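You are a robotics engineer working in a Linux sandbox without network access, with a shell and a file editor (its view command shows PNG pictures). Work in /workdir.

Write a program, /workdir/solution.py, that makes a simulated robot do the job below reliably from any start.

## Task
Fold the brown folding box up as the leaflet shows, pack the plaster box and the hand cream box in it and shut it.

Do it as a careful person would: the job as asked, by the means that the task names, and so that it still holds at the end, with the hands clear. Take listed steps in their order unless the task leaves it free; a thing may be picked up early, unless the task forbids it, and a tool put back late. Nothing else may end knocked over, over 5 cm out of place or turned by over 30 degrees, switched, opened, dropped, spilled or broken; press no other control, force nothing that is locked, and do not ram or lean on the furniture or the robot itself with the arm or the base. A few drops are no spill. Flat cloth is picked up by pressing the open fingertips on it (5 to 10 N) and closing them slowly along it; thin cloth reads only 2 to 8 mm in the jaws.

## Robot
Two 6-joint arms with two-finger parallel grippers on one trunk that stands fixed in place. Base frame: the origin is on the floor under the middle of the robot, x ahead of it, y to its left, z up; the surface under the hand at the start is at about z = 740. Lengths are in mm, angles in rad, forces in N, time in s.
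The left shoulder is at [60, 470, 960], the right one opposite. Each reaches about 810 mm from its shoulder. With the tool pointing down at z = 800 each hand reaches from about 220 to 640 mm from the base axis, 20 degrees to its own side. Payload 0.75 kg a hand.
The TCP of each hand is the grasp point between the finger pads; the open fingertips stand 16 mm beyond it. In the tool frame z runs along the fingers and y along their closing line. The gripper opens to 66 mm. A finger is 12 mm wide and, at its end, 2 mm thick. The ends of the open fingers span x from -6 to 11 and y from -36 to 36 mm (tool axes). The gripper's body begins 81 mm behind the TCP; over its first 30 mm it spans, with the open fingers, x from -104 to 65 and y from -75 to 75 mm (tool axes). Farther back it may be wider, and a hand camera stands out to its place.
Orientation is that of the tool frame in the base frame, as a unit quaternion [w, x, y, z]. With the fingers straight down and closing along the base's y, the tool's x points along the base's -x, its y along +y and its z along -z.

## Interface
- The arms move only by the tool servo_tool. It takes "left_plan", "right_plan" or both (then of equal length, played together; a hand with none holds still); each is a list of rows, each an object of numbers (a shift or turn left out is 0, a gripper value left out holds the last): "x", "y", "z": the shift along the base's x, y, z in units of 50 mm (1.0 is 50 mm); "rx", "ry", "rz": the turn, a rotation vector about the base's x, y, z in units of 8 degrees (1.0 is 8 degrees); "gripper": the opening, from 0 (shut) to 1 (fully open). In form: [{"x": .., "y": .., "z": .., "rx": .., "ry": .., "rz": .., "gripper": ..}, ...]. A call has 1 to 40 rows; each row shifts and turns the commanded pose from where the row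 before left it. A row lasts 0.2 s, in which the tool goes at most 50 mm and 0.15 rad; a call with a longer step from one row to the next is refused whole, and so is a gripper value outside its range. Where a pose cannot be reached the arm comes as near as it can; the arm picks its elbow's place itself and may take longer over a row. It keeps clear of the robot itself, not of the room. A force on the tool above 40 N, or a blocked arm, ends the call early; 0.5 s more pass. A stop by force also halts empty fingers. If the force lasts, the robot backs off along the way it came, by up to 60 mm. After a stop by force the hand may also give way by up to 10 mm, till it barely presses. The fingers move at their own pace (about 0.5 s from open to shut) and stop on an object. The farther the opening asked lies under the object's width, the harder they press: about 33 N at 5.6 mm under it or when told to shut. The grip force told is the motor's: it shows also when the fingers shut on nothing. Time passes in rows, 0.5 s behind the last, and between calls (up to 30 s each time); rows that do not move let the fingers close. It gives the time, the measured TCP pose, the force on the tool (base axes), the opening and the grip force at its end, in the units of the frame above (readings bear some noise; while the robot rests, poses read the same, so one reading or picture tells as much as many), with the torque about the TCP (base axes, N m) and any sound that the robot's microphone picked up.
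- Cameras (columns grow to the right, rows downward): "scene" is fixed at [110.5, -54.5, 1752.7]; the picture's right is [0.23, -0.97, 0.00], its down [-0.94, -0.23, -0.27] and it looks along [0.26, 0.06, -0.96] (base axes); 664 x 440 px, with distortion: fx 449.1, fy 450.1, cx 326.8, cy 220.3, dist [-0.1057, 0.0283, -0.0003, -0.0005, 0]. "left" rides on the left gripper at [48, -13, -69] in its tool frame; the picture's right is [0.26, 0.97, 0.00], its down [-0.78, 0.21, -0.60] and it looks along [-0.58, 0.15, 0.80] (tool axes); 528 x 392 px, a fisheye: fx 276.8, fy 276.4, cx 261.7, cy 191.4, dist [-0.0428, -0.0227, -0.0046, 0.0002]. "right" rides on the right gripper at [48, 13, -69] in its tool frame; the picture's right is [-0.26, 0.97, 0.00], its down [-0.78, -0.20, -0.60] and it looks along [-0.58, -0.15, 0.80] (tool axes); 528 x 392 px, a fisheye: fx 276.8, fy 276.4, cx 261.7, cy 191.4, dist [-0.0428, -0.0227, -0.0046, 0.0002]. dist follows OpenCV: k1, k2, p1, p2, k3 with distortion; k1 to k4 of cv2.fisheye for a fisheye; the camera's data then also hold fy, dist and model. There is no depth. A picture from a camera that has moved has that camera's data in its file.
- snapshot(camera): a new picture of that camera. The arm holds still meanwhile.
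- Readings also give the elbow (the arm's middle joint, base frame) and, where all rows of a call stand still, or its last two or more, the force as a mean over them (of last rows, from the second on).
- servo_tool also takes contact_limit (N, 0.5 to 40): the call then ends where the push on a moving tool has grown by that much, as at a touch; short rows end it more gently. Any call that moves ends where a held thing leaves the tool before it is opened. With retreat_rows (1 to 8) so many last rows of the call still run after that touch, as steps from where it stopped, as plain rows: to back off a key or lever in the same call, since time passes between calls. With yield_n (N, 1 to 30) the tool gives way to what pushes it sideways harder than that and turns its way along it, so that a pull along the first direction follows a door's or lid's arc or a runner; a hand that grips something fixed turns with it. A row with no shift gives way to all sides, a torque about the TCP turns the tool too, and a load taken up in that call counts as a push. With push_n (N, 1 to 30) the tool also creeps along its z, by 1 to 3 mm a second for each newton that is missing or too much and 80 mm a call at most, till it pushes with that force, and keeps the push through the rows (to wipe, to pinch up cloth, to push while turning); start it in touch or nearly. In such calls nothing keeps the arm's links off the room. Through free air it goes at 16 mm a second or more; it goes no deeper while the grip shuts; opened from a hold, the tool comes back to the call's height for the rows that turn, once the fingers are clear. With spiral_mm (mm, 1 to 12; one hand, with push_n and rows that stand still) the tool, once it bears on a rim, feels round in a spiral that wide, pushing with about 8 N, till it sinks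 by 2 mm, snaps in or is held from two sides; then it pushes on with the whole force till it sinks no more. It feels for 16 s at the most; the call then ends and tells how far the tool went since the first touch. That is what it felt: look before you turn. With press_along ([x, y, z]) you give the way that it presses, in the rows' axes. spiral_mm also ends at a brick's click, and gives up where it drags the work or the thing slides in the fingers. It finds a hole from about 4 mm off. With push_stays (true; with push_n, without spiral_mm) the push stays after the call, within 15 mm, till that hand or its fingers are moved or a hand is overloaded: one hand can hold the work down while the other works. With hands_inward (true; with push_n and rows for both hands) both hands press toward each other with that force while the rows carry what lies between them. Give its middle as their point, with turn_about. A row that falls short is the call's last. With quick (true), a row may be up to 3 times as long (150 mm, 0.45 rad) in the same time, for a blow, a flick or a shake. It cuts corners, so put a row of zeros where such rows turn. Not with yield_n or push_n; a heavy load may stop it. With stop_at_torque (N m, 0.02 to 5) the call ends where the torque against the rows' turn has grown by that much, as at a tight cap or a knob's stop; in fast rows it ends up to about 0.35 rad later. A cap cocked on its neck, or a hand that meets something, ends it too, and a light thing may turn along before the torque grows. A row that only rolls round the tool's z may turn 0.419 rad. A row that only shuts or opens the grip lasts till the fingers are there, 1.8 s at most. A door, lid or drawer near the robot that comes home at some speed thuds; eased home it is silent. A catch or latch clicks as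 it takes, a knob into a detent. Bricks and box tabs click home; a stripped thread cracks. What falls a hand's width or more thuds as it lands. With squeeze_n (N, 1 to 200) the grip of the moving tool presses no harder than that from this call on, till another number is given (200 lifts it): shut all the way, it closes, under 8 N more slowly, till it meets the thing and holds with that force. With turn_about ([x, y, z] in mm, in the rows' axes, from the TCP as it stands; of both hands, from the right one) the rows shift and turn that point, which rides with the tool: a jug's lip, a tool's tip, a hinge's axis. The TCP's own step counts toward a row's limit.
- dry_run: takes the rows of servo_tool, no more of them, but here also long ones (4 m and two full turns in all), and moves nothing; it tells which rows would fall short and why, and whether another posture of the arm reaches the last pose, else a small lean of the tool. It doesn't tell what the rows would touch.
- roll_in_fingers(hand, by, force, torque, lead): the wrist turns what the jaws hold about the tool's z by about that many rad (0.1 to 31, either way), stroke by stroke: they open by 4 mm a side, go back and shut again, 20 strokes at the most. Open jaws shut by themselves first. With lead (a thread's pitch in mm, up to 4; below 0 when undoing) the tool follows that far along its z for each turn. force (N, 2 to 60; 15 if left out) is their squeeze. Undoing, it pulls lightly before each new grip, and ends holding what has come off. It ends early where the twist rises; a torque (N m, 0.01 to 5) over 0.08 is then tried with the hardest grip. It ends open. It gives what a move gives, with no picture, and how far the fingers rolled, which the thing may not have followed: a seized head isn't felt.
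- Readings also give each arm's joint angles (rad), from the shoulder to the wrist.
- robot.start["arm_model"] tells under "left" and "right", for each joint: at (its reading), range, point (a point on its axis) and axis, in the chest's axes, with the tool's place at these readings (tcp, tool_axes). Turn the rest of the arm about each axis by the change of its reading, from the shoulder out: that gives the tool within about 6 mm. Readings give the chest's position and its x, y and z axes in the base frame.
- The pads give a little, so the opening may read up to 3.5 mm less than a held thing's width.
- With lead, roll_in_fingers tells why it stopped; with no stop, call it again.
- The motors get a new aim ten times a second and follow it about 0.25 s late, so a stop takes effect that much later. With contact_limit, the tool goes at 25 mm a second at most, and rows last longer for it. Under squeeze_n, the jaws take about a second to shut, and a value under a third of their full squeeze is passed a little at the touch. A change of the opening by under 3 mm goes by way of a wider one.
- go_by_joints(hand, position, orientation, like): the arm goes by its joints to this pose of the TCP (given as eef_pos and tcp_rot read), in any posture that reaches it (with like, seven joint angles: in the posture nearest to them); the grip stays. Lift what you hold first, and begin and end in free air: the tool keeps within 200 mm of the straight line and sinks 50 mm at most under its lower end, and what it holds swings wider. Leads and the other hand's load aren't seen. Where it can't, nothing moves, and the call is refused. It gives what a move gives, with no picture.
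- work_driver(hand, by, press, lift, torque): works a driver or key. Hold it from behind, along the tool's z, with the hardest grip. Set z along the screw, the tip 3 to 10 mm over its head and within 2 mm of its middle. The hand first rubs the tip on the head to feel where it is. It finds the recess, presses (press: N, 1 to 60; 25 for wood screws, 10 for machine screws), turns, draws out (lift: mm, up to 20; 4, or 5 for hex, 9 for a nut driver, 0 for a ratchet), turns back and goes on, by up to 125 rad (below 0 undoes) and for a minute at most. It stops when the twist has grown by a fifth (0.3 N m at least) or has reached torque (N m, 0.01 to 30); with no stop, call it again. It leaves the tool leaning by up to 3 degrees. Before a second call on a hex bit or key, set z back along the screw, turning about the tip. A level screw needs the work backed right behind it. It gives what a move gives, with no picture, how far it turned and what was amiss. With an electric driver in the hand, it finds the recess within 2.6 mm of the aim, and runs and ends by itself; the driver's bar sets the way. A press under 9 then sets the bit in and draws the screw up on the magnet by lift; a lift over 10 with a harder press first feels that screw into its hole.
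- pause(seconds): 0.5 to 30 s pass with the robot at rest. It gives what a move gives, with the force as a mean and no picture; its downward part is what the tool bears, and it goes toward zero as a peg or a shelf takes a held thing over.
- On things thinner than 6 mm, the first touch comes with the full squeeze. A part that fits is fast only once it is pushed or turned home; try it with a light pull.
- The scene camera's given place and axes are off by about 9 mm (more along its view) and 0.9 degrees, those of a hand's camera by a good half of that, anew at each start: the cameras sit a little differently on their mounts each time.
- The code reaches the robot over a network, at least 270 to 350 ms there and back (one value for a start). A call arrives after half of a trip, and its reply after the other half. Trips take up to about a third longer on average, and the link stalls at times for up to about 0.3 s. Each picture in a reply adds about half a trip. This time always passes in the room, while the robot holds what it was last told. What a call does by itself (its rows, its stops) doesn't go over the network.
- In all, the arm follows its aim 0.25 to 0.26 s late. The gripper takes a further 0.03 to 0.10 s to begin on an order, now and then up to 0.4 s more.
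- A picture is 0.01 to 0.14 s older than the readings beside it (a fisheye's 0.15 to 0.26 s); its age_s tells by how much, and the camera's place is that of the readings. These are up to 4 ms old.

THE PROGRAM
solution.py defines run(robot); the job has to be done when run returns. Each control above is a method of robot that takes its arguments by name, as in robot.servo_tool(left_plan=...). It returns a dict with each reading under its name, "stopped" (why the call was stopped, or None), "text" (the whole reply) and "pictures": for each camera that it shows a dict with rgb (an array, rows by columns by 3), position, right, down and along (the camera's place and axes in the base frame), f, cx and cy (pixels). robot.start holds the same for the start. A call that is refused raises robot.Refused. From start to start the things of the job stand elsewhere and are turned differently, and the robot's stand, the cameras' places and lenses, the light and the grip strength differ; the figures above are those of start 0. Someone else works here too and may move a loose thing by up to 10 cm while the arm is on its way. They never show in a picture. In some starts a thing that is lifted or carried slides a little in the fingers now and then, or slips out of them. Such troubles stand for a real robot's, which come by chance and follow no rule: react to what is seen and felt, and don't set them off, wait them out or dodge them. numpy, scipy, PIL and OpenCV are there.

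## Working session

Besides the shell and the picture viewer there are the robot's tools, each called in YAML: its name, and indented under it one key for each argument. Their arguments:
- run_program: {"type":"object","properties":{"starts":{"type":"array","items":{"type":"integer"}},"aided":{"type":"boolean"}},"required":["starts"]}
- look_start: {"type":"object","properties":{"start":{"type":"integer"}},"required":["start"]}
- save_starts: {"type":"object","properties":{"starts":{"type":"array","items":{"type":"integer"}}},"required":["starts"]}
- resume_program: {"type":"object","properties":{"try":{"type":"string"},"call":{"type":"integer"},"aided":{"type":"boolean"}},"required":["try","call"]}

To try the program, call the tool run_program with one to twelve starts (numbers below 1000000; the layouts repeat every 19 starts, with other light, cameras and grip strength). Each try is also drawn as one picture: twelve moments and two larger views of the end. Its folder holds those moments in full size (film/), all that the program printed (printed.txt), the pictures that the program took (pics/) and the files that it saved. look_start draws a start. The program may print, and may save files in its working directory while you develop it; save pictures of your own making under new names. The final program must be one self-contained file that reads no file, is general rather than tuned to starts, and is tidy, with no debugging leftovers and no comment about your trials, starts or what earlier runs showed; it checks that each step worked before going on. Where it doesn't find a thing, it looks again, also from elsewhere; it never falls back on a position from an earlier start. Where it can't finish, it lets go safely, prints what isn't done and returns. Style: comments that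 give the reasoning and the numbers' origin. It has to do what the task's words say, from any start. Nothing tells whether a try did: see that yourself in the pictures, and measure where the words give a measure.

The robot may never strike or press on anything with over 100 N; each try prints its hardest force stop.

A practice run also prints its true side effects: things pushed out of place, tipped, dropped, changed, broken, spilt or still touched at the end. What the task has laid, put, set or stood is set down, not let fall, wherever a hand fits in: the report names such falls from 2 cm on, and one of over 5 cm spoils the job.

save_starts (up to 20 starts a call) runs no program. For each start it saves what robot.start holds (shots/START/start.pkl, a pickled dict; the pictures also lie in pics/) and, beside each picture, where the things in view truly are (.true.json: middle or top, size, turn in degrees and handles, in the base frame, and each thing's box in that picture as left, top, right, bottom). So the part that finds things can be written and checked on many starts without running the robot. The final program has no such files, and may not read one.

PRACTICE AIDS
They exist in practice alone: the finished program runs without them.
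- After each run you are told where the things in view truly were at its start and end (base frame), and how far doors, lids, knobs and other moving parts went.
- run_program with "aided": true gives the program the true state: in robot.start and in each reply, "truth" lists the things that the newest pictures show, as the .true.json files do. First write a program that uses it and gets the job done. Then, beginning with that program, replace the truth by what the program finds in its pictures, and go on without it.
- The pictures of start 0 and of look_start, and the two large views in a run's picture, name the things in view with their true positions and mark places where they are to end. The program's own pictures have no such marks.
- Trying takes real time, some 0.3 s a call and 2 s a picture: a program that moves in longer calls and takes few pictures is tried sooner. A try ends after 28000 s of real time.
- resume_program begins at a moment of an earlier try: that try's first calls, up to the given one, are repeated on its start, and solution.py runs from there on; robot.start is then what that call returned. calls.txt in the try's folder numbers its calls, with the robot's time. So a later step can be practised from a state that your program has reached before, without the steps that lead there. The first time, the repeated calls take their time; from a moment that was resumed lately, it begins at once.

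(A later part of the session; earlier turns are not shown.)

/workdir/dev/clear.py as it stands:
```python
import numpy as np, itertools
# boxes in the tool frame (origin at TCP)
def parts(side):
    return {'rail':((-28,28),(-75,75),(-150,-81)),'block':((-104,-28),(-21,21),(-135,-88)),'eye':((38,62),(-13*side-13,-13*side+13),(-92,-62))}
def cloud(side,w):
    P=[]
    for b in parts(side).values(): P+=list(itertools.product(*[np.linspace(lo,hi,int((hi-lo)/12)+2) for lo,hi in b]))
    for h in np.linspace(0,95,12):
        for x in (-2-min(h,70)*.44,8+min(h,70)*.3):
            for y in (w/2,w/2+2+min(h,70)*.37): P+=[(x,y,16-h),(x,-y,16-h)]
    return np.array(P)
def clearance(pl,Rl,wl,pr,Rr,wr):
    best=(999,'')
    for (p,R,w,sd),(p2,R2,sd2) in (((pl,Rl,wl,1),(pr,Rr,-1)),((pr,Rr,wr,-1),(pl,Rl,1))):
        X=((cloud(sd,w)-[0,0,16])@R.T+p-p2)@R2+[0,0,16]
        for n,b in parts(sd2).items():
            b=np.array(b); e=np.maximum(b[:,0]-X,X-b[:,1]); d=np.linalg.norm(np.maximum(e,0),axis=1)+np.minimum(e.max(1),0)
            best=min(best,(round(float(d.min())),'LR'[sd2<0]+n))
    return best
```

```bash
cd /workdir; cat src/c_box.py src/d_vision.py src/e_eyes.py
```

```text
from b_arm import *
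# ---------------------------------------------------------------- the things

# The blank as the hand cameras measure it. Its own axes: origin in the middle of the floor,
# X across, Y toward the lid, Z up from the table.
CARD = 3.0
HALF_X, HALF_Y = 86.5, 76.5
WALL = 53.0
EAR_Y = 73.2
LID, LID_X, WING = 143.5, 82.3, 44.7

Panel = namedtuple("Panel", "parent hinge axis outline")


def cut_blank():
    """The panels, parents first. Each outline begins and ends on the panel's hinge."""
    def across(parent, way, half):
        outline = half + [(-x, y) for x, y in reversed(half)]
        return Panel(parent, (0, half[0][1]), (way, 0), np.array(outline))

    panels = {
        "floor": across(None, 1, [(86.5, -76.5), (86.5, 76.5)]),
        "front wall": across("floor", -1, [(87.5, -76.5), (87.5, -129.5)]),
        "wall top": across("front wall", -1, [(85, -129.5), (85, -136.5)]),
        "inner wall": across("wall top", -1, [(84.5, -136.5), (81.5, -186.5), (65, -186.5),
                                              (63, -189.5), (32, -189.5), (30, -186.5)]),
        "back wall": across("floor", 1, [(85, 76.5), (85, 129.5)]),
        "lid": across("back wall", 1, [(82.3, 129.5), (82.3, 273)]),
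        "flap": across("lid", 1, [(77, 273), (65, 318)]),
    }
    for name, k in (("near", -1), ("far", 1)):
        side = [(86.5, -73.2), (139.5, -73.2), (139.5, 73.2), (86.5, 73.2)]
        ear = [(90, 73.2), (90, 132.5), (126.5, 132.5), (138, 113), (138, 73.2)]
        wing = [(82.3, 136), (94, 141), (106, 152), (118, 169), (127, 188), (127, 249), (82.3, 265)]
        panels[name + " side"] = Panel("floor", (k * 86.5, 0), (0, -k), np.array(side) * (k, 1))
        for end, e in ((" front ear", -1), (" back ear", 1)):
            panels[name + end] = Panel(name + " side", (0, e * 73.2), (e, 0),
                                       np.array(ear) * (k, e))
        panels[name + " wing"] = Panel("lid", (k * 82.3, 0), (0, -k), np.array(wing) * (k, 1))
    return panels


PANELS = cut_blank()
HINGES = list(PANELS)[1:]
SIDE_NAME = {-1: "near", 1: "far"}
END_NAME = {-1: "front", 1: "back"}


class Thing:
    """Something made of flat slabs that stands on the table, with axes of its own.

    Points along the rims of its slabs serve to draw it into a picture and to match it there.
    """

    def __init__(self, name, slabs):
        self.name = name
        self.state = {"x": 0.0, "y": 0.0, "z": TABLE, "yaw": 0.0}
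        self.rims = []
        for outline, thickness in slabs:
            rim = []
            handed = np.sign(cv2.contourArea(np.float32(outline), True))
            for a, b in zip(outline, np.roll(outline, -1, axis=0)):
                count = int(np.linalg.norm(b - a) / 7) + 1
                dx, dy = unit(b - a)
                rim += [[np.r_[a + (b - a) * i / count, 0], [0, 0, thickness / 2], [dx, dy, 0],
                         [handed * dy, -handed * dx, 0]] for i in range(count)]
            self.rims.append(np.array(rim))
        self.ends = np.cumsum([len(rim) for rim in self.rims])[:-1]

    def axes(self):
        return rot_z(self.state["yaw"])

    def to_base(self, place):
        return np.asarray(place, float) @ self.axes().T + [self.state[key] for key in "xyz"]

    def from_base(self, place):
        return (place - self.to_base([0, 0, 0])) @ self.axes()

    def but(self, changes):
        """A copy with some of its state changed."""
        other = copy.copy(self)
        other.state = self.state | changes
        return other

    def toward(self, changes, count):
        """Copies on the straight way to a changed state."""
        return [self.but({key: self.state[key] + t * (value - self.state[key])
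                          for key, value in changes.items()}) for t in np.linspace(0, 1, count)]

    def rim(self):
        """The rim points' places, half thicknesses, directions and outward normals."""
        parts = []
        for rim, (axes, shift) in zip(self.rims, self.frames().values()):
            parts.append(rim @ axes.T)
            parts[-1][:, 0] += shift
        return np.concatenate(parts).transpose(1, 0, 2)


class Box(Thing):
    """The folding box: where it lies and how far each crease is folded."""

    def __init__(self):
        super().__init__("folding box", [(panel.outline, CARD) for panel in PANELS.values()])
        self.state |= dict.fromkeys(HINGES, 0.0)

    def frames(self):
        """For each panel the turn and shift that take its flat middle plane to the base frame."""
        frames = {"floor": (self.axes(), self.to_base([0, 0, CARD / 2]))}
        for name in HINGES:
            panel = PANELS[name]
            fold = turn(np.array([*panel.axis, 0]) * np.radians(self.state[name]))
            hinge = np.array([*panel.hinge, 0])
            axes, shift = frames[panel.parent]
            frames[name] = (axes @ fold, shift + axes @ (hinge - fold @ hinge))
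        return frames


class Good(Thing):
    """A block to pack. Its x runs along its length."""

    def __init__(self, name, size):
        self.size = np.array(size, float)
        corners = np.array([(1, 1), (-1, 1), (-1, -1), (1, -1)]) / 2
        super().__init__(name, [(corners * (a, b), c)
                                for a, b, c in (np.roll(size, -i) for i in range(3))])

    def frames(self):
        middle = self.to_base([0, 0, self.size[2] / 2])
        return {i: (np.roll(self.axes(), -i, axis=1), middle) for i in range(3)}


GOODS = {"hand cream box": (118, 34, 26), "plaster box": (88, 52, 22)}
from c_box import *
# ---------------------------------------------------------------- pictures

# Hue, the half width of its range and saturation, where the table is taken for neutral grey.
COLOURS = {"folding box": (34, 16, 0.36), "hand cream box": (-8, 20, 0.22),
           "plaster box": (-151, 12, 0.46)}
GREY = 140.0
# The part of the table that is searched, as a grid of points.
CELL = 3.0
PLAN = np.stack(np.meshgrid(np.arange(130, 780, CELL), np.arange(-640, 700, CELL), [TABLE],
                            indexing="ij"), axis=-1)[:, :, 0]


class Camera:
    """What is learnt of a camera: how it is off on its mount, and its colour cast."""

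    def __init__(self, picture, arm=None):
        self.arm = arm
        self.error = np.zeros(6)
        self.gains = np.ones(3, np.float32)
        view = View(self, picture)
        colours = view.at(view.rgb, view.project(PLAN[55:155, 100:360])).reshape(-1, 3)
        red, _, blue = colours.T
        table = colours[(blue > 80) & (red < 1.1 * blue) & (red > 0.7 * blue)]
        if len(table) > 300:
            self.gains = GREY / np.median(table, axis=0)


class View:
    """A picture and the pose of the camera that took it."""

    def __init__(self, camera, picture):
        self.camera, self.lens = camera, picture
        self.rgb = cv2.GaussianBlur(picture["rgb"].astype(np.float32), (0, 0), 0.7) * camera.gains
        self.light = self.rgb.mean(axis=2)
        self.chroma = self.rgb @ np.exp(2j * np.pi / 3 * np.arange(3)).astype(np.complex64)
        self.place = np.array(picture["position"], float)
        self.axes = np.array([picture["right"], picture["down"], picture["along"]], float).T
        if camera.arm:
            tcp, axes = camera.arm.read_pose()
            self.joints = camera.arm.read_joints()
            self.place, self.axes = (self.place - tcp) @ axes, axes.T @ self.axes
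        self.paints = {}

    def pose(self):
        arm, error = self.camera.arm, self.camera.error
        place, axes = self.place + error[:3], turn(error[3:]) @ self.axes
        if arm:
            tcp, hand = arm.forward(self.joints + arm.offsets)[:2]
            return tcp + hand @ place, hand @ axes
        return place, axes

    def project(self, points):
        """Pixels for points in the base frame, by OpenCV's lens models."""
        place, axes = self.pose()
        x, y, z = np.moveaxis((points - place) @ axes, -1, 0)
        k, radius = self.lens["dist"], np.hypot(x, y) + 1e-9
        if self.lens["model"] == "fisheye":
            t, terms = np.minimum(np.arctan2(radius, z), 1.35), (k[3], k[2], k[1], k[0], 1)
        else:
            t, terms = np.tan(np.minimum(np.arctan2(radius, z), 1.0)), (k[4], k[1], k[0], 1)
        scale = t * np.polyval(terms, t * t) / radius
        return np.stack([self.lens["cx"] + self.lens["f"] * x * scale,
                         self.lens["cy"] + self.lens["fy"] * y * scale], axis=-1)

    @staticmethod
    def at(image, pixels):
        return cv2.remap(image, pixels.astype(np.float32), None, cv2.INTER_LINEAR)

    def tint(self, name):
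        """How much of a thing's colour each pixel has, and which pixels show the thing."""
        hue, width, saturation = COLOURS[name]
        chroma = self.chroma * np.exp(-1j * np.radians(hue))
        tint = np.float32(np.where(abs(np.angle(chroma, deg=True)) < width, chroma.real, 0))
        own = np.uint8(tint > saturation / 2 * (self.light + 20))
        if name in GOODS:
            # Their white labels lie within a coloured rim.
            for rim in cv2.findContours(own, cv2.RETR_EXTERNAL, cv2.CHAIN_APPROX_SIMPLE)[0]:
                cv2.fillConvexPoly(own, cv2.convexHull(rim), 1)
        return tint, own

    def paint(self, name):
        """A thing's tint, and what each pixel says of it.

        It says 1 for the thing, -1 for something else and 0 where the black robot may hide it.
        """
        if name not in self.paints:
            tint, own = self.tint(name)
            other = np.clip((self.light - 65) / 25, 0, 1)
            if name in GOODS:
                other[self.tint("folding box")[1] > 0] = 1
            else:
                other[sum(self.tint(good)[1] for good in GOODS) > 0] = 0
            self.paints[name] = tint, np.float32(np.where(own, 1, -other))
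        return self.paints[name]

    def draw(self, thing):
        """The pixels that a thing should cover."""
        middle, half = thing.rim()[:2]
        mask = np.zeros(self.light.shape, np.uint8)
        for pixels in self.project(np.array([middle - half, middle, middle + half])):
            for outline in np.split(np.int32(pixels * 8), thing.ends):
                cv2.fillPoly(mask, [outline], 1, shift=3)
        return cv2.morphologyEx(mask, cv2.MORPH_CLOSE, np.ones((5, 5), np.uint8))

    def agreement(self, thing):
        return float((self.draw(thing) * self.paint(thing.name)[1]).sum())

    def match(self, thing, reach):
        """Seek a thing's colour edge up to so many pixels from where its outline should be.

        Gives a function for the misses in pixels, and how many points were in plain view.
        """
        middle, half, along, outward = thing.rim()
        pixels, to_face, along, outward = self.project(
            np.array([middle, middle + half, middle + along, middle + outward]))
        normal = unit((along - pixels)[:, ::-1] * (1, -1))
        normal *= np.sign(((outward - pixels) * normal).sum(axis=1, keepdims=True))
        face = np.sign(((to_face - pixels) * normal).sum(axis=1, keepdims=True))
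        pixels = self.project(middle + face * half)

        def across(image, steps):
            return self.at(image, pixels[:, None] + np.asarray(steps)[..., None] * normal[:, None])

        tint, says = self.paint(thing.name)
        free = ~across(self.draw(thing), [3, 6]).any(axis=1)
        in_view = free & (abs(across(says, [-4, 4])) > 0.7).all(axis=1)
        steps = np.arange(-reach - 4, reach + 5)
        runs = np.lib.stride_tricks.sliding_window_view(across(says, steps), 9, axis=1)
        edge = ((runs[..., :3].min(axis=2) > 0.5) & (runs[..., 7:].max(axis=2) < -0.5)
                & (runs[..., 4] > 0.3) & (runs[..., 5] <= 0.3))
        step = steps[4:-4][np.argmin(np.where(edge, abs(steps[4:-4]), 999), axis=1)] + 0.5
        # The edge lies where the tint falls: the middle of that fall gives parts of a pixel.
        fall = np.maximum(-np.diff(across(tint, step[:, None] + np.arange(-2.5, 3))), 0) + 1e-6
        step += fall @ np.arange(-2, 3) / fall.sum(axis=1)
        found = free & edge.any(axis=1)
        target, normal, face = (pixels + step[:, None] * normal)[found], normal[found], face[found]

        def misses(rim):
            return ((self.project(rim[0, found] + face * rim[1, found]) - target) * normal).sum(1)

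        return misses, (in_view | found).sum()

    def search(self, thing):
        """Try a thing at all places and turns. Gives the best one's score, up to 1, and pose."""
        pixels = self.project(PLAN)
        seen = self.at(self.paint(thing.name)[1], pixels)
        # The outline is drawn where there is most of the colour, for the right perspective.
        span = int(np.ptp(thing.rim()[0], axis=0).max() / CELL)
        peak = np.unravel_index(cv2.blur(np.maximum(seen, 0), (span, span)).argmax(), seen.shape)
        for _ in range(2):
            peak = np.clip(peak, span // 2 + 8, np.array(seen.shape) - span // 2 - 8)
            best = (-1,)
            for yaw in range(-180, 180, 4):
                guess = thing.but({"yaw": yaw})
                shift = PLAN[tuple(peak)] - guess.rim()[0].mean(axis=0)
                x, y, _ = guess.to_base([0, 0, 0]) + shift
                inside = self.at(self.draw(guess.but({"x": x, "y": y})), pixels)
                around = cv2.dilate(inside, np.ones((9, 9), np.uint8)) - inside
                left, top, width, height = cv2.boundingRect(around)
                if not width:
                    continue
                pattern = np.float32(inside / inside.sum() - around / around.sum()) / 2
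                _, score, _, (column, row) = cv2.minMaxLoc(cv2.matchTemplate(
                    seen, pattern[top:top + height, left:left + width], cv2.TM_CCORR))
                if score > best[0]:
                    cells = np.array([row - top, column - left])
                    best = (score, {"x": x + cells[0] * CELL, "y": y + cells[1] * CELL,
                                    "yaw": yaw}, peak + cells)
            if best[0] < 0:
                return 0, {}
            peak = best[2]
        return best[:2]


def fit(thing, views, unknowns, reach):
    """Adjust numbers until a thing's outline lies on its edges in all views.

    Each unknown is (container, key, standard deviation before the fit). Gives the share of the
    outline in view that is confirmed, for each view, and the deviations after the fit.
    """
    spread = np.array([deviation for _, _, deviation in unknowns])
    first = np.array([container[key] for container, key, _ in unknowns], float)

    def misses(change):
        for (container, key, _), value in zip(unknowns, first + change * spread):
            container[key] = value
        rim = thing.rim()
        return [measure(rim) for measure, _ in matches]

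    change = np.zeros(len(unknowns))
    for pixels in np.geomspace(reach, 4, 4 + reach // 6).astype(int):
        matches = [view.match(thing, pixels) for view in views]
        miss = np.concatenate(misses(change))
        slopes = np.array([np.concatenate(misses(change + nudge)) - miss
                           for nudge in np.eye(len(change)) / 1000]).T * 1000
        step = np.zeros(len(change))
        for _ in range(6):
            # Far misses count little. Neighbouring points err together, hence the 4.
            weights = 1 / (4 * ((pixels / 4) ** 2 + (miss + slopes @ step) ** 2))
            knowledge = slopes.T * weights @ slopes + np.eye(len(change))
            step = -np.linalg.solve(knowledge, slopes.T * weights @ miss + change)
        change += step
        left = misses(change)
    confirmed = np.array([(abs(miss) < 3).sum() for miss in left])
    in_view = np.array([count for _, count in matches])
    return confirmed, in_view, np.sqrt(np.diag(np.linalg.inv(knowledge))) * spread
from d_vision import *
# ---------------------------------------------------------------- keeping track of the box

# Where the box is worked on: both arms reach all of it there.
BENCH = {"x": 383.0, "y": 73.0, "yaw": 2.0}
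# Poses for calibration: place (y toward the hand's own side), yaw and lean. Their wide turns
# tell the errors of the joints from those of the camera's mount.
OUTLOOKS = (((-40, 80, 200), 0, 10), ((0, 140, 150), -90, 15), ((0, 40, 70), -90, 5),
            ((0, 110, 130), 90, 50), ((-30, 120, 120), 0, 35), ((-70, 70, 60), 0, 0),
            ((90, 60, 60), 90, 20), ((-80, 40, 60), 90, 15))


class Observer(Body):
    """The robot with its cameras, and what it has seen of the box."""

    def __init__(self, robot):
        super().__init__(robot)
        self.box = Box()
        self.cameras = {name: Camera(robot.start["pictures"][name], arm) for name, arm in
                        (("scene", None), ("left", self.left), ("right", self.right))}

    def look(self, name):
        return View(self.cameras[name], self.call("snapshot", camera=name)["pictures"][name])

    def at(self, place, axes, opening=JAW, finger=None, force=SLACK):
        """A Point from the box's axes. The place is that of the middle between the fingertips,
        or of the fingertip that lies in the direction `finger`.
        """
        side = 0 if finger is None else np.sign(np.dot(finger, axes[:, 1]))
        axes = self.box.axes() @ axes
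        # The middle of a fingertip lies 3 mm along the tool's x.
        return Point(self.box.to_base(place) - axes @ [3, side * opening / 2, 0], axes, opening,
                     self.box.axes() @ force)

    @staticmethod
    def facing(arm, lean):
        """Fingers side by side across the box, leaning in from the arm's own end of it."""
        return tool(90 * arm.side, lean, -90 * arm.side)

    def lid_is_up(self):
        return self.box.rim()[0][:, 2].max() > TABLE + 125

    def rise(self, arm, height):
        place = np.r_[arm.goal.place[:2], max(TABLE + height, arm.goal.place[2])]
        return Point(force=SLACK), Point(place)

    def park(self, *arms):
        """Out of the scene camera's sight of the table."""
        self.follow({arm: arm.path(*self.rise(arm, 200),
                                   Point(np.array([300, 440 * arm.side, TABLE + 260]), tool(0), JAW),
                                   step=45) for arm in arms})

    def stand_by(self, *arms):
        """To where each hand is out of the other's way and its camera sees the whole box."""
        paths = {}
        for arm in arms:
            if arm is self.left and self.lid_is_up():
                points = *self.rise(arm, 270), self.at((-60, 230, 270), tool(0, 10, -90))
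            else:
                points = *self.rise(arm, 80), self.at((0, 115 * arm.side, 130), self.facing(arm, 45))
            paths[arm] = arm.path(*points)
        self.follow(paths)

    def overlook(self, arm, y):
        """Pictures of the whole table: from a raised hand, and from above past that hand."""
        self.move(arm, *self.rise(arm, 200),
                  Point(np.array([270, y * arm.side, TABLE + 280]), tool(0, 15), JAW), Point(), step=45)
        return [self.look("scene"), self.look(arm.name)]

    def seek(self, thing, arm):
        """Search the table for a thing, from more places as long as it is not seen well."""
        finds = [self.look("scene").search(thing)]
        for y in (200, 20, 380):
            if max(score for score, _ in finds) < 0.72:
                finds += [view.search(thing) for view in self.overlook(arm, y)]
        score, pose = max(finds, key=lambda find: find[0])
        if score < 0.5:
            raise Trouble(f"the {thing.name} is not to be seen")
        thing.state |= pose

    def calibrate(self, count):
        """Find the errors of joints and cameras from pictures of the flat blank."""
        self.park(*self.arms)
        self.seek(self.box, self.left)
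        views = [self.look("scene")]
        for arm in self.arms:
            k = arm.side
            anchor = np.array([BENCH["x"], k * max(k * self.box.state["y"], -50), TABLE])
            for place, yaw, lean in OUTLOOKS[:count]:
                self.move(arm, Point(anchor + np.multiply(place, (1, k, 1)),
                                     tool(k * yaw, lean, -90 * k)), Point())
                views.append(self.look(arm.name))
            self.park(arm)
        # The deviations are those that the robot's description gives.
        unknowns = [(self.box.state, "x", 20), (self.box.state, "y", 20), (self.box.state, "yaw", 3)]
        for camera in self.cameras.values():
            scale = 0.6 if camera.arm else 1
            unknowns += [(camera.error, i, scale * (7 if i < 3 else 0.012)) for i in range(6)]
        unknowns += [(arm.offsets, i, 0.03) for arm in self.arms for i in range(6)]
        confirmed, in_view, _ = fit(self.box, views, unknowns, 50)
        if confirmed.sum() < 40 * len(views) or np.any(confirmed < 0.7 * in_view - 5):
            raise Trouble("the pictures of the blank do not agree; it may have been moved")

    def survey(self, cameras=("left", "right", "scene"), expected=None):
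        """Measure where the box lies, and the creases for which an angle is expected."""
        expected = expected or {}
        state = self.box.state
        views = [self.look(name) for name in cameras]
        pose = [(state, "x", 10), (state, "y", 10), (state, "yaw", 4)]
        before = dict(state)
        for guide in [None] + views[::-1]:
            state |= before | expected
            if guide:
                state |= guide.search(self.box)[1]
            fit(self.box, views, pose, 20)
            for name, angle in 2 * list(expected.items()):
                # Where a panel does not show in the outline, the expected angle stands.
                state[name] = max(np.arange(-70, 150, 7.0), key=lambda a: sum(
                    view.agreement(self.box.but({name: a})) for view in views) - 2 * abs(a - angle))
            confirmed, in_view, _ = fit(self.box, views,
                                        pose + [(state, name, 10) for name in expected], 12)
            if confirmed.sum() > max(25, 0.6 * in_view.sum()):
                return
        state |= before
        raise Trouble("the box does not look as it should")

    def require(self, name, low, high):
        if not low <= self.box.state[name] <= high:
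            raise Trouble(f"the {name} is at {self.box.state[name]:.0f} degrees")
```

```bash
cd /workdir; cat src/g_pack.py src/h_job.py; cat dev/tracer.py; cat dev/res dev/lg dev/lf dev/sm; cat tmp/sol_full.py
```

```text
from f_fold import *
# ---------------------------------------------------------------- the goods

# The room that the blank and the right hand's fingers need in front of the box, in its axes.
ELBOW_ROOM = np.array([(160, -130, 0), (100, -200, 0), (30, -225, 0),
                       (-30, -225, 0), (-100, -200, 0), (-160, -130, 0)])
# Goods are carried just above the box's walls.
CARRY = 70
# From this far back along the fingers, the hand's camera sees all of a good.
HOVER = 110
# What stands on the table and is not known is taken to be this high.
UNKNOWN_HEIGHT = 100

# How the right hand takes a good: it leans along the good's x, and grips this far from its middle.
Grip = namedtuple("Grip", "lean shift")


def cells(points):
    """The rows and columns of PLAN that points lie in."""
    index = np.rint((points - PLAN[0, 0])[..., :2] / CELL).astype(int)
    return tuple(np.moveaxis(np.clip(index, 0, np.array(PLAN.shape[:2]) - 1), -1, 0))


def hand_points(point):
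    """Points on the fingers, the camera and the body of a hand."""
    half = point.opening / 2
    side = [(x, half + 2 + 0.37 * h, -h) for h in range(0, 71, 10)
            for x in (-2 - 0.44 * h, 3, 8 + 0.3 * h)]
    side += [(42, 26, -80), (62, 26, -80), (28, 75, -97), (-28, 75, -97), (-104, 21, -104)]
    return point.place + np.r_[side, np.multiply(side, (1, -1, 1))] @ point.axes.T


def on_good(good, grip, gap, lift=0, back=0):
    """The Point with a good between the fingers, or above that, or back along the fingers."""
    axes = good.axes() @ tool(0, grip.lean)
    return Point(good.to_base([grip.shift, 0, 8 + lift]) - axes @ [3, 0, back], axes,
                 min(good.size[1] + 2 * gap, JAW), SLACK)


class Packer(Folder):
    """Finding, picking up and setting down the goods, all with the right hand."""

    def __init__(self, robot):
        super().__init__(robot)
        self.goods = [Good(name, size) for name, size in GOODS.items()]
        self.bare = np.zeros(PLAN.shape[:2], np.uint8)

    def chart(self):
        """Find the goods, and map where nothing else stands on the grey table."""
        for good in self.goods:
            self.seek(good, self.right)
        for view in [self.look("scene"), *self.overlook(self.right, 200)]:
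            known = cv2.dilate(sum(view.draw(thing) for thing in (self.box, *self.goods)),
                               np.ones((11, 11), np.uint8))
            grey = (abs(view.chroma) < 0.17 * view.light) & (view.light > 70)
            self.bare |= view.at(np.uint8(grey | (known > 0)), view.project(PLAN))
        self.bare = cv2.medianBlur(self.bare, 7)

    def heights(self, good):
        """How high everything but this good stands, for each point of PLAN."""
        heights = np.where(self.bare, 0.0, UNKNOWN_HEIGHT)
        for thing in (self.box, *self.goods):
            if thing is not good:
                middle, half = thing.rim()[:2]
                np.maximum.at(heights, cells(middle), middle[:, 2] + abs(half[:, 2]) - TABLE)
        return cv2.dilate(heights, np.ones((3, 3), np.uint8))

    def plan(self, good, spots):
        """Choose a grip, and one of the spots, given as (cost, pose) with the cheapest first.

        The cost is about the millimetres by which the hand would graze something.
        """
        heights = self.heights(good) + TABLE

        def cost(placed, grip, lift=0):
            try:
                q = np.array([self.right.joints_for(on_good(placed, grip, 0, *above))
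                              for above in ((CARRY, 0), (0, HOVER))])
            except OutOfReach:
                return np.inf
            hand = hand_points(on_good(placed, grip, 6, lift))
            return (np.clip(heights[cells(hand)] - hand[:, 2], 0, 15).sum() / 10
                    + 100 * max(0.6 - q[:, 2].min(), abs(q[:, 5]).max() - 2.6, 0))

        picks = []
        for yaw, lean, shift in itertools.product((-90, 90), (10, 15, 20, 25, 30), (-0.2, -0.1, 0)):
            # A good is the same either way round, so the hand may lean toward either end.
            turned = good.but({"yaw": (good.state["yaw"] + 90) % 180 + yaw})
            grip = Grip(lean, shift * good.size[0])
            picks.append((cost(turned, grip) + lean / 10 - 10 * shift, turned, grip))
        picks.sort(key=lambda pick: pick[0])
        best = (np.inf,)
        for spot_cost, spot in spots:
            for pick_cost, turned, grip in picks:
                total = spot_cost + pick_cost
                if total >= best[0]:
                    break
                total += cost(good.but(spot), grip) + abs(spot["yaw"] - turned.state["yaw"]) / 60
                if total < best[0]:
                    total += sum(cost(on_way, grip, CARRY) for on_way in turned.toward(spot, 5)[1:-1])
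                if total < best[0]:
                    best = (total, turned.state["yaw"], grip, spot)
        if np.isinf(best[0]):
            raise OutOfReach(f"the {good.name} cannot be gripped where it lies")
        good.state["yaw"] = best[1]
        return best[2:]

    def draw_near(self, good):
        """Press on a good that lies too far off to be gripped, and drag it toward the shoulder."""
        arm, top = self.right, good.to_base([0, 0, good.size[2] + 3])
        away = unit((top - arm.shoulder) * (1, 1, 0))
        azimuth = np.degrees(np.arctan2(away[1], away[0]))
        self.move(arm, Point(top + 90 * UP, tool(azimuth, 40, azimuth), 20), Point(top + 12 * UP))
        self.push(arm, Point(top), Point(force=-6 * UP), Point(top - 50 * away))
        self.move(arm, *self.rise(arm, 150))
        self.seek(good, arm)

    def pinpoint(self, good):
        """Measure a good from near by. Tells whether it lay where it was thought to."""
        view, before = self.look("right"), dict(good.state)
        confirmed, in_view, _ = fit(good, [view], [(good.state, key, 8) for key in BENCH], 30)
        if confirmed[0] < max(10, 0.6 * in_view[0]):
            score, pose = view.search(good)
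            good.state |= pose
            if score < 0.7:
                self.seek(good, self.right)
            return False
        return all(abs(good.state[key] - before[key]) < 12 for key in before)

    def carry(self, good, spots, slide=0):
        """Pick a good up and set it down on one of the spots; there slide it along its length."""
        arm = self.right
        self.seek(good, arm)
        for _ in range(6):
            try:
                grip, spot = self.plan(good, spots)
            except OutOfReach:
                self.draw_near(good)
                continue
            self.move(arm, *self.rise(arm, 100), on_good(good, grip, 16, back=HOVER), Point())
            if self.pinpoint(good):
                self.move(arm, on_good(good, grip, 10, back=45), Point(), step=20)
                if self.pinpoint(good):
                    break
        else:
            raise Trouble(f"the hand cannot get over the {good.name}")
        self.move(arm, on_good(good, grip, 10, back=35), on_good(good, grip, 10), step=8)
        if arm.pose()[0][2] > arm.goal.place[2] + 8:
            raise Trouble(f"a finger has met something beside the {good.name}")
        self.push(arm, Point(opening=15))
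        if not good.size[2] - 4 < arm.width() < good.size[1] + 4:
            raise Trouble(f"the fingers have missed the {good.name}")
        self.carrying = True
        self.push(arm, on_good(good, grip, 0, CARRY)._replace(opening=None), step=12)
        way = good.toward(spot, 9)
        self.move(arm, *[on_good(held, grip, 0, CARRY)._replace(opening=None) for held in way], step=20)
        good.state |= spot
        self.move(arm, on_good(good, grip, 0, 6)._replace(opening=None), step=10)
        good.state |= zip("xyz", good.to_base([slide, 0, 0]))
        self.push(arm, *[on_good(good, grip, 0, lift)._replace(opening=None) for lift in (4, -2)])
        self.carrying = False
        self.push(arm, Point(opening=min(arm.width() + 12, JAW)))
        self.move(arm, on_good(good, grip, 0, 45)._replace(opening=None), step=10)
        self.move(arm, on_good(good, grip, 16, back=HOVER), Point())
        self.pinpoint(good)

    def clear_bench(self):
        """Set aside the goods that lie where the box is to be folded."""
        bench = self.box.but(BENCH)
        needed = np.r_[self.box.rim()[0], bench.rim()[0], bench.to_base(ELBOW_ROOM)]
        free = np.ones_like(self.bare)
        cv2.fillConvexPoly(free, cv2.convexHull(np.int32(np.c_[cells(needed)[::-1]])), 0)
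        for good in 2 * self.goods:
            if free[cells(good.rim()[0])].all():
                continue
            # The leaflets stand at the back of the table, and they look as grey as it does.
            room = free & (self.heights(good) == 0) & (PLAN[..., 0] < 640)
            room = (cv2.distanceTransform(room, cv2.DIST_L2, 5)
                    - cv2.distanceTransform(1 - room, cv2.DIST_L2, 5)) * CELL
            places = PLAN[58:160:3, 70:215:3].reshape(-1, 3)
            far = np.linalg.norm(places - good.to_base([0, 0, 0]), axis=1) / 50
            spots = []
            for yaw in range(-60, 151, 15):
                outline = good.but({"x": 0, "y": 0, "yaw": yaw}).rim()[0]
                margins = np.minimum(room[cells(places[:, None] + outline)].min(axis=1), 25)
                spots += [(cost, {"x": x, "y": y, "yaw": yaw})
                          for cost, (x, y, _) in zip(far - margins, places)]
            self.carry(good, sorted(spots, key=lambda spot: spot[0])[:1500])

    def is_packed(self, good):
        """Whether a good lies in the box and leaves room for the wings and the flap."""
        x, y, _ = self.box.from_base(good.rim()[0]).T
        return abs(x).max() < LID_X - 2 * CARD and -58 < y.min() and y.max() < HALF_Y

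    def pack(self, good, x):
        """Lay a good lengthwise in the box, this far to the side, and well back from the front."""
        self.stand_by(self.right)
        self.survey(("right", "scene"))
        spot = dict(zip("xyz", self.box.to_base([x, 1, CARD])), yaw=self.box.state["yaw"] + 90)
        self.carry(good, [(0, spot)], slide=8)
        self.survey(("right", "scene"))
        if not self.is_packed(good):
            raise Trouble(f"the {good.name} does not lie well in the box")
from g_pack import *
# ---------------------------------------------------------------- the job

TRIES = 4
# What a step is called, what does it, and the creases that a failed try may have left anywhere.
Step = namedtuple("Step", "words action arguments creases", defaults=((), ()))


class Job(Packer):
    """The steps in their order, each tried again if it fails."""

    def steps(self):
        cream, plaster = self.goods
        lid = ("back wall", "lid", "flap")
        steps = [Step("lay the blank out", self.prepare)]
        for k, name in SIDE_NAME.items():
            steps.append(Step(f"raise the {name} side", self.raise_side, (k,),
                              (name + " side", name + " front ear", name + " back ear")))
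        for k, e in ((1, 1), (-1, 1), (-1, -1), (1, -1)):
            ear = f"{SIDE_NAME[k]} {END_NAME[e]} ear"
            steps.append(Step(f"fold the {ear} in", self.fold_ear, (k, e),
                              (ear, SIDE_NAME[k] + " side")))
        steps.append(Step("fold and lock the front wall", self.fold_front, (),
                          ("front wall", "wall top", "inner wall")))
        steps.append(Step("raise the back wall", self.raise_back, (), lid))
        for k, name in SIDE_NAME.items():
            steps.append(Step(f"fold the {name} wing in", self.fold_wing, (k,), (*lid, name + " wing")))
        return steps + [Step("fold the flap in", self.fold_flap, (), lid),
                        Step("pack the hand cream box", self.pack, (cream, -38)),
                        Step("pack the plaster box", self.pack, (plaster, 27)),
                        Step("shut the lid", self.shut, (), lid)]

    def prepare(self):
        """Calibrate roughly, make room, bring the blank to its working place and calibrate there."""
        self.calibrate(4)
        self.chart()
        self.clear_bench()
        self.survey(("scene",))
        self.centre(0.4)
        self.calibrate(8)
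        self.stand_by(*self.arms)

    def let_go(self):
        """Set down what is carried, stop pressing, open the fingers and draw both hands back."""
        for arm in self.arms:
            with contextlib.suppress(Trouble):
                if self.carrying and arm is self.right and arm.width() > 18:
                    self.push(arm, Point(np.r_[arm.goal.place[:2], TABLE + 8]), step=8)
            if arm is self.right:
                self.carrying = False
            with contextlib.suppress(Trouble):
                self.push(arm, Point(opening=max(arm.width() + 10, 30) if arm.width() < 56 else JAW,
                                     force=SLACK))
                self.push(arm, Point(arm.goal.place - 90 * arm.goal.axes[:, 2]), step=10)

    def attempt(self, step, first):
        for tried in range(TRIES):
            try:
                if tried and not first:
                    self.stand_by(*self.arms)
                    self.survey(expected={name: self.box.state[name] for name in step.creases})
                if not first:
                    self.centre()
                step.action(*step.arguments)
                return True
            except Trouble as trouble:
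                print(f"Trying to {step.words}: {trouble}.")
                self.let_go()
        return False

    def work(self):
        steps = self.steps()
        for i, step in enumerate(steps):
            if not self.attempt(step, i == 0):
                print("Not done: " + "; ".join(step.words for step in steps[i:]) + ".")
                return
        print("The box is folded, packed and shut.")


def run(robot):
    Job(robot).work()
"""dev: run a Job with a trace of truth after each call"""
import sys,pickle,io,traceback,time; sys.path[:0]=['/workdir/src','/workdir/dev']
import numpy as np, cv2
from kin0 import boxpose
from clear import clearance
try: from h_job import *
except ImportError: from f_fold import *; Job=Folder
import e_eyes
np.set_printoptions(precision=1,suppress=True,linewidth=200)
TN={n:'box '+n.replace('near','left').replace('far','right').replace('wing','lid wing').replace('flap','lid flap') for n in HINGES}
SH={n:''.join(w[0] for w in n.split()).upper() if ' ' in n and n[:3] in('nea','far') else n.replace('wall','').strip() for n in HINGES}
FMIN=12; Arm.halted=False
def ints(v): return '('+','.join(str(int(round(x))) for x in v)+')'
class Spy:
    def __init__(s,robot): s.r=robot; s.start=robot.start; s.Refused=robot.Refused; s.n=0; s.out=open('log.txt','w'); s.log=[]; s.T={}; s.shown={}; s.job=None; s.last={}; s.pose=None; s.t0=time.time(); s.take(robot.start)
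    def p(s,*a): print(s.n,*a,file=s.out,flush=True)
    def take(s,r):
        T={t['name'].replace('brown folding ',''):t for t in r.get('truth') or []}; s.T|=T
        if 'box' in T: c,R=boxpose(T); s.pose=np.r_[(c+R@[0,1.5,0])[:2],np.degrees(turn_vector(R)[2])]
    def true(s): return {n:s.T[TN[n]]['now'] for n in HINGES if TN[n] in s.T}|({} if s.pose is None else dict(zip(('x','y','yaw'),s.pose)))
    def changes(s):
        o=[]; t=s.true()
        for n in HINGES:
            if n in t and abs(t[n]-s.shown.get(n,0))>1.5: o.append(f'{SH[n]}={t[n]:.0f}'); s.shown[n]=t[n]
        if s.pose is not None:
            v=np.r_[s.pose,s.T['box']['tilt']]
            if abs(v-s.shown.get('pose',0)).max()>1.9: o.append('box'+ints(v)); s.shown['pose']=v
        for n in GOODS:
            if n in s.T:
                v=np.r_[s.T[n]['centre'],s.T[n]['yaw'],s.T[n].get('tilt',0)]-[0,0,740,0,0]
                if abs(v-s.shown.get(n,0)).max()>2.5: o.append(n.split()[-2]+ints(v)); s.shown[n]=v
        return ' '.join(o)
    def where(s):
        st=[f for f in traceback.extract_stack() if '/src/' in f.filename and 'b_arm' not in f.filename and f.name not in('braced','look','survey')]
        return f'{st[-1].name}:{st[-1].lineno}' if st else ''
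    def __getattr__(s,name):
        if name.startswith('__'): raise AttributeError(name)
        def f(**kw):
            s.n+=1; r=getattr(s.r,name)(**kw); s.take(r); j=s.job
            if 'left_eef_pos' in r: s.last={k:v for k,v in r.items() if k not in('pictures','truth')}
            extra=[l for l in r['text'].split('\n') if not l.startswith(('clock','left_','right_','chest','left joints','right joints','taken','stops so far'))]
            o=[]
            if name=='snapshot':
                pic=dict(r['pictures'][kw['camera']]); pic['rgb']=cv2.imencode('.jpg',pic['rgb'],[cv2.IMWRITE_JPEG_QUALITY,97,cv2.IMWRITE_JPEG_SAMPLING_FACTOR,cv2.IMWRITE_JPEG_SAMPLING_FACTOR_444])[1]
                s.log.append(dict(n=s.n,cam=kw['camera'],tag=s.where(),pic=pic,true=s.true(),T=dict(s.T),read=s.last))
            elif j and name in('servo_tool','pause'):
                for a in j.arms: a.reading=r
                for a in j.arms:
                    if a.name+'_plan' in kw:
                        A=j.box.axes(); p=a.pose()[0]; o.append(f'{a.name[0].upper()}{ints(j.box.from_base(p))} e{ints((p-a.goal.place)@A)} F{ints(a.force()@A)} w{a.width():.{int(a.width()<13)}f}'+(f' g{r[a.name+"_gripper_force"]:.0f}' if r[a.name+'_gripper_force']>2 else ''))
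                    elif np.linalg.norm(a.force())>FMIN: o.append(f'[{a.name[0].upper()}{ints(a.force())}]')
                c=clearance(*j.left.pose(),j.left.width(),*j.right.pose(),j.right.width())
                if c[0]<8: o.append(f'NEAR{c}')
            ch=s.changes()
            if s.where().startswith(('seat','lock')) and 'front wall' in s.true():
                t=s.true(); f,a,b=t['front wall'],t['wall top'],t['inner wall']; ch+=f' tab y{-53*cosd(f)-7*cosd(f+a)-53*cosd(f+a+b):.1f} z{1.5+53*sind(f)+7*sind(f+a)+53*sind(f+a+b):.2f}'
            if extra or ch or (o and not s.where().startswith(('stand_by','park','calib'))): s.p(s.where(),*o,ch,*(['!',' | '.join(extra)[:130]] if extra else []))
            return r
        return f
    def dump(s,job):
        f=io.BytesIO(); P=pickle.Pickler(f); P.persistent_id=lambda o:'spy' if o is s else None
        for a in job.arms: a.reading={k:v for k,v in a.reading.items() if k not in('pictures','truth')}
        P.dump(job); return f.getvalue()
    def mark(s,name): open(f'state{s.n}.pkl','wb').write(s.dump(s.job)); s.p('== MARK',name,f't={time.time()-s.t0:.0f}')
    def load(s,run,n):
        U=pickle.Unpickler(open(f'/workdir/runs/{run}/state{n}.pkl','rb')); U.persistent_load=lambda i:s; s.n=n; s.job=U.load(); return s.job
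    def guard(s,fn):
        try: fn()
        except Exception as e: s.p('EXC',repr(e),[f'{t.name}:{t.lineno}' for t in traceback.extract_tb(e.__traceback__)][2:])
        finally: pickle.dump(s.log,open('log.pkl','wb')); s.p('END',{SH.get(k,k):round(v) for k,v in s.true().items()})
LAST={}
def spyfit(*a,_f=fit): LAST['fit']=_f(*a); return LAST['fit']
import g_pack; e_eyes.fit=g_pack.fit=spyfit
class Traced(Job):
    def __init__(s,spy): super().__init__(spy); spy.job=s
    def report(s,tag,names):
        t=s.robot.true(); st=s.box.state; ok,n,sd=LAST['fit']
        s.robot.p('  ',tag,'err',np.array([st[k]-t.get(k,0) for k in('x','y','yaw')]),*[f'{SH[k]} {st[k]:.0f}/{t.get(k,-99):.0f}~{d:.0f}' for k,d in zip(names,sd[3:])],*[f'{a}/{b}' for a,b in zip(ok,n)])
    def survey(s,cameras=("left","right","scene"),expected=None):
        before=s.robot.dump(s); n0=len(s.robot.log)
        try: return super().survey(cameras,expected)
        finally:
            s.report('see',expected or {}); s.robot.log[-1]|=dict(survey=dict(job=before,count=len(s.robot.log)-n0,expected=expected),after=dict(s.box.state))
    def calibrate(s,count):
        try: return super().calibrate(count)
        finally: s.report('cal',{}); s.robot.p('   off',*[np.degrees(a.offsets) for a in s.arms])
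    def gerr(s,g):
        t=s.robot.T.get(g.name)
        return np.r_[g.state['x']-t['centre'][0],g.state['y']-t['centre'][1],(g.state['yaw']-t['yaw']+90)%180-90] if t else ints([g.state[k] for k in BENCH])
    def pinpoint(s,g):
        before=s.robot.dump(s); n=len(s.robot.log); r=super().pinpoint(g); ok,m,sd=LAST['fit']; s.robot.log[n]|=dict(pin=dict(job=before,name=g.name,after=dict(g.state)))
        s.robot.p('   pin',r,s.gerr(g),f'{ok[0]}/{m[0]}',sd); return r
    def seek(s,t,a):
        super().seek(t,a)
        if t is not s.box: s.robot.p('   seek',t.name[:4],s.gerr(t))
    def plan(s,g,spots):
        r=super().plan(g,spots); s.robot.p('   plan',g.name[:4],round(g.state['yaw']),ints(r[0]),ints([r[1][k] for k in BENCH])); return r
    def let_go(s):
        e=sys.exception(); s.robot.p('TROUBLE',repr(e)[:120],[f'{t.name}:{t.lineno}' for t in traceback.extract_tb(e.__traceback__) if 'b_arm' not in t.filename and '/src/' in t.filename][1:]); s.troubles=getattr(s,'troubles',0)+1
        if s.troubles>MAXT[0]: raise SystemError('enough')
        super().let_go()
    def go(s,first=0,last=99):
        for i,st in list(enumerate(s.steps()))[first:last+1]:
            if not s.attempt(st,i==0): return s.robot.p('GAVE UP',st.words)
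            s.robot.mark(f'{i} {st.words}')
MAXT=[3]
#!/bin/bash
# res run n first last
(cat /workdir/tmp/sol_res.py; echo "RUN,N,FIRST,LASTSTEP='$1',$2,$3,$4; MAXT[0]=${5:-1}") > /workdir/solution.py
#!/bin/bash
# lg [run glob] [drop regex] : trimmed logs
g=${1:-$(ls /workdir/runs | tail -1 | cut -c1-3)}
for d in /workdir/runs/$g*; do echo "## $d"; grep -v -E "^[0-9]+ (${2:-zzz})" $d/log.txt | awk -v a=${A:-0} -v b=${B:-9999} '$1>=a && $1<=b' | sed 's/ w66//g' | cut -c1-${W:-190} | tail -${N:-200}; tail -3 $d/printed.txt | cut -c1-200; done
#!/bin/bash
/workdir/dev/lg "$@" | sed -E 's/\[[LR]\([^)]*\)\] ?//; s/ L\([^)]*\) e\([^)]*\) F\([^)]*\) R/ R/; s/stopped in row.*left the.*/stop/' | awk 'NF>2'
#!/bin/bash
# sm run : one-line summaries: troubles, last mark, end state
for d in /workdir/runs/$1*; do echo "## $(basename $d) $(grep MARK $d/log.txt | tail -1 | sed 's/== MARK//')"; grep -E "TROUBLE|EXC|GAVE" $d/log.txt | sed 's/TROUBLE //; s/ (the readings.*\[/ [/' | cut -c1-${W:-170}; [ -n "$E" ] && grep END $d/log.txt | tr -d "':,"; done; true
import sys; sys.path.insert(0,'/workdir/dev')
from tracer import *
def run(robot):
    spy=Spy(robot); spy.guard(lambda:Traced(spy).go())
```

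```bash
cd /workdir; for s in 30 37 46 33; do grep MARK runs/081_start$s/log.txt | tail -7 | tr '\n' ';' | sed 's/== MARK//g'; echo; done
```

```text
170  3 fold the far back ear in t=455;188  4 fold the near back ear in t=512;205  5 fold the near front ear in t=559;222  6 fold the far front ear in t=593;275  7 fold and lock the front wall t=698;295  8 raise the back wall t=747;310  9 fold the near wing in t=784;
326  7 fold and lock the front wall t=791;346  8 raise the back wall t=842;361  9 fold the near wing in t=888;376  10 fold the far wing in t=934;391  11 fold the flap in t=977;411  12 pack the hand cream box t=1007;434  13 pack the plaster box t=1045;
265  7 fold and lock the front wall t=694;285  8 raise the back wall t=744;300  9 fold the near wing in t=780;315  10 fold the far wing in t=813;330  11 fold the flap in t=851;354  12 pack the hand cream box t=891;377  13 pack the plaster box t=929;
268  8 raise the back wall t=682;283  9 fold the near wing in t=718;298  10 fold the far wing in t=751;313  11 fold the flap in t=780;333  12 pack the hand cream box t=804;354  13 pack the plaster box t=838;375  14 shut the lid t=895;
```

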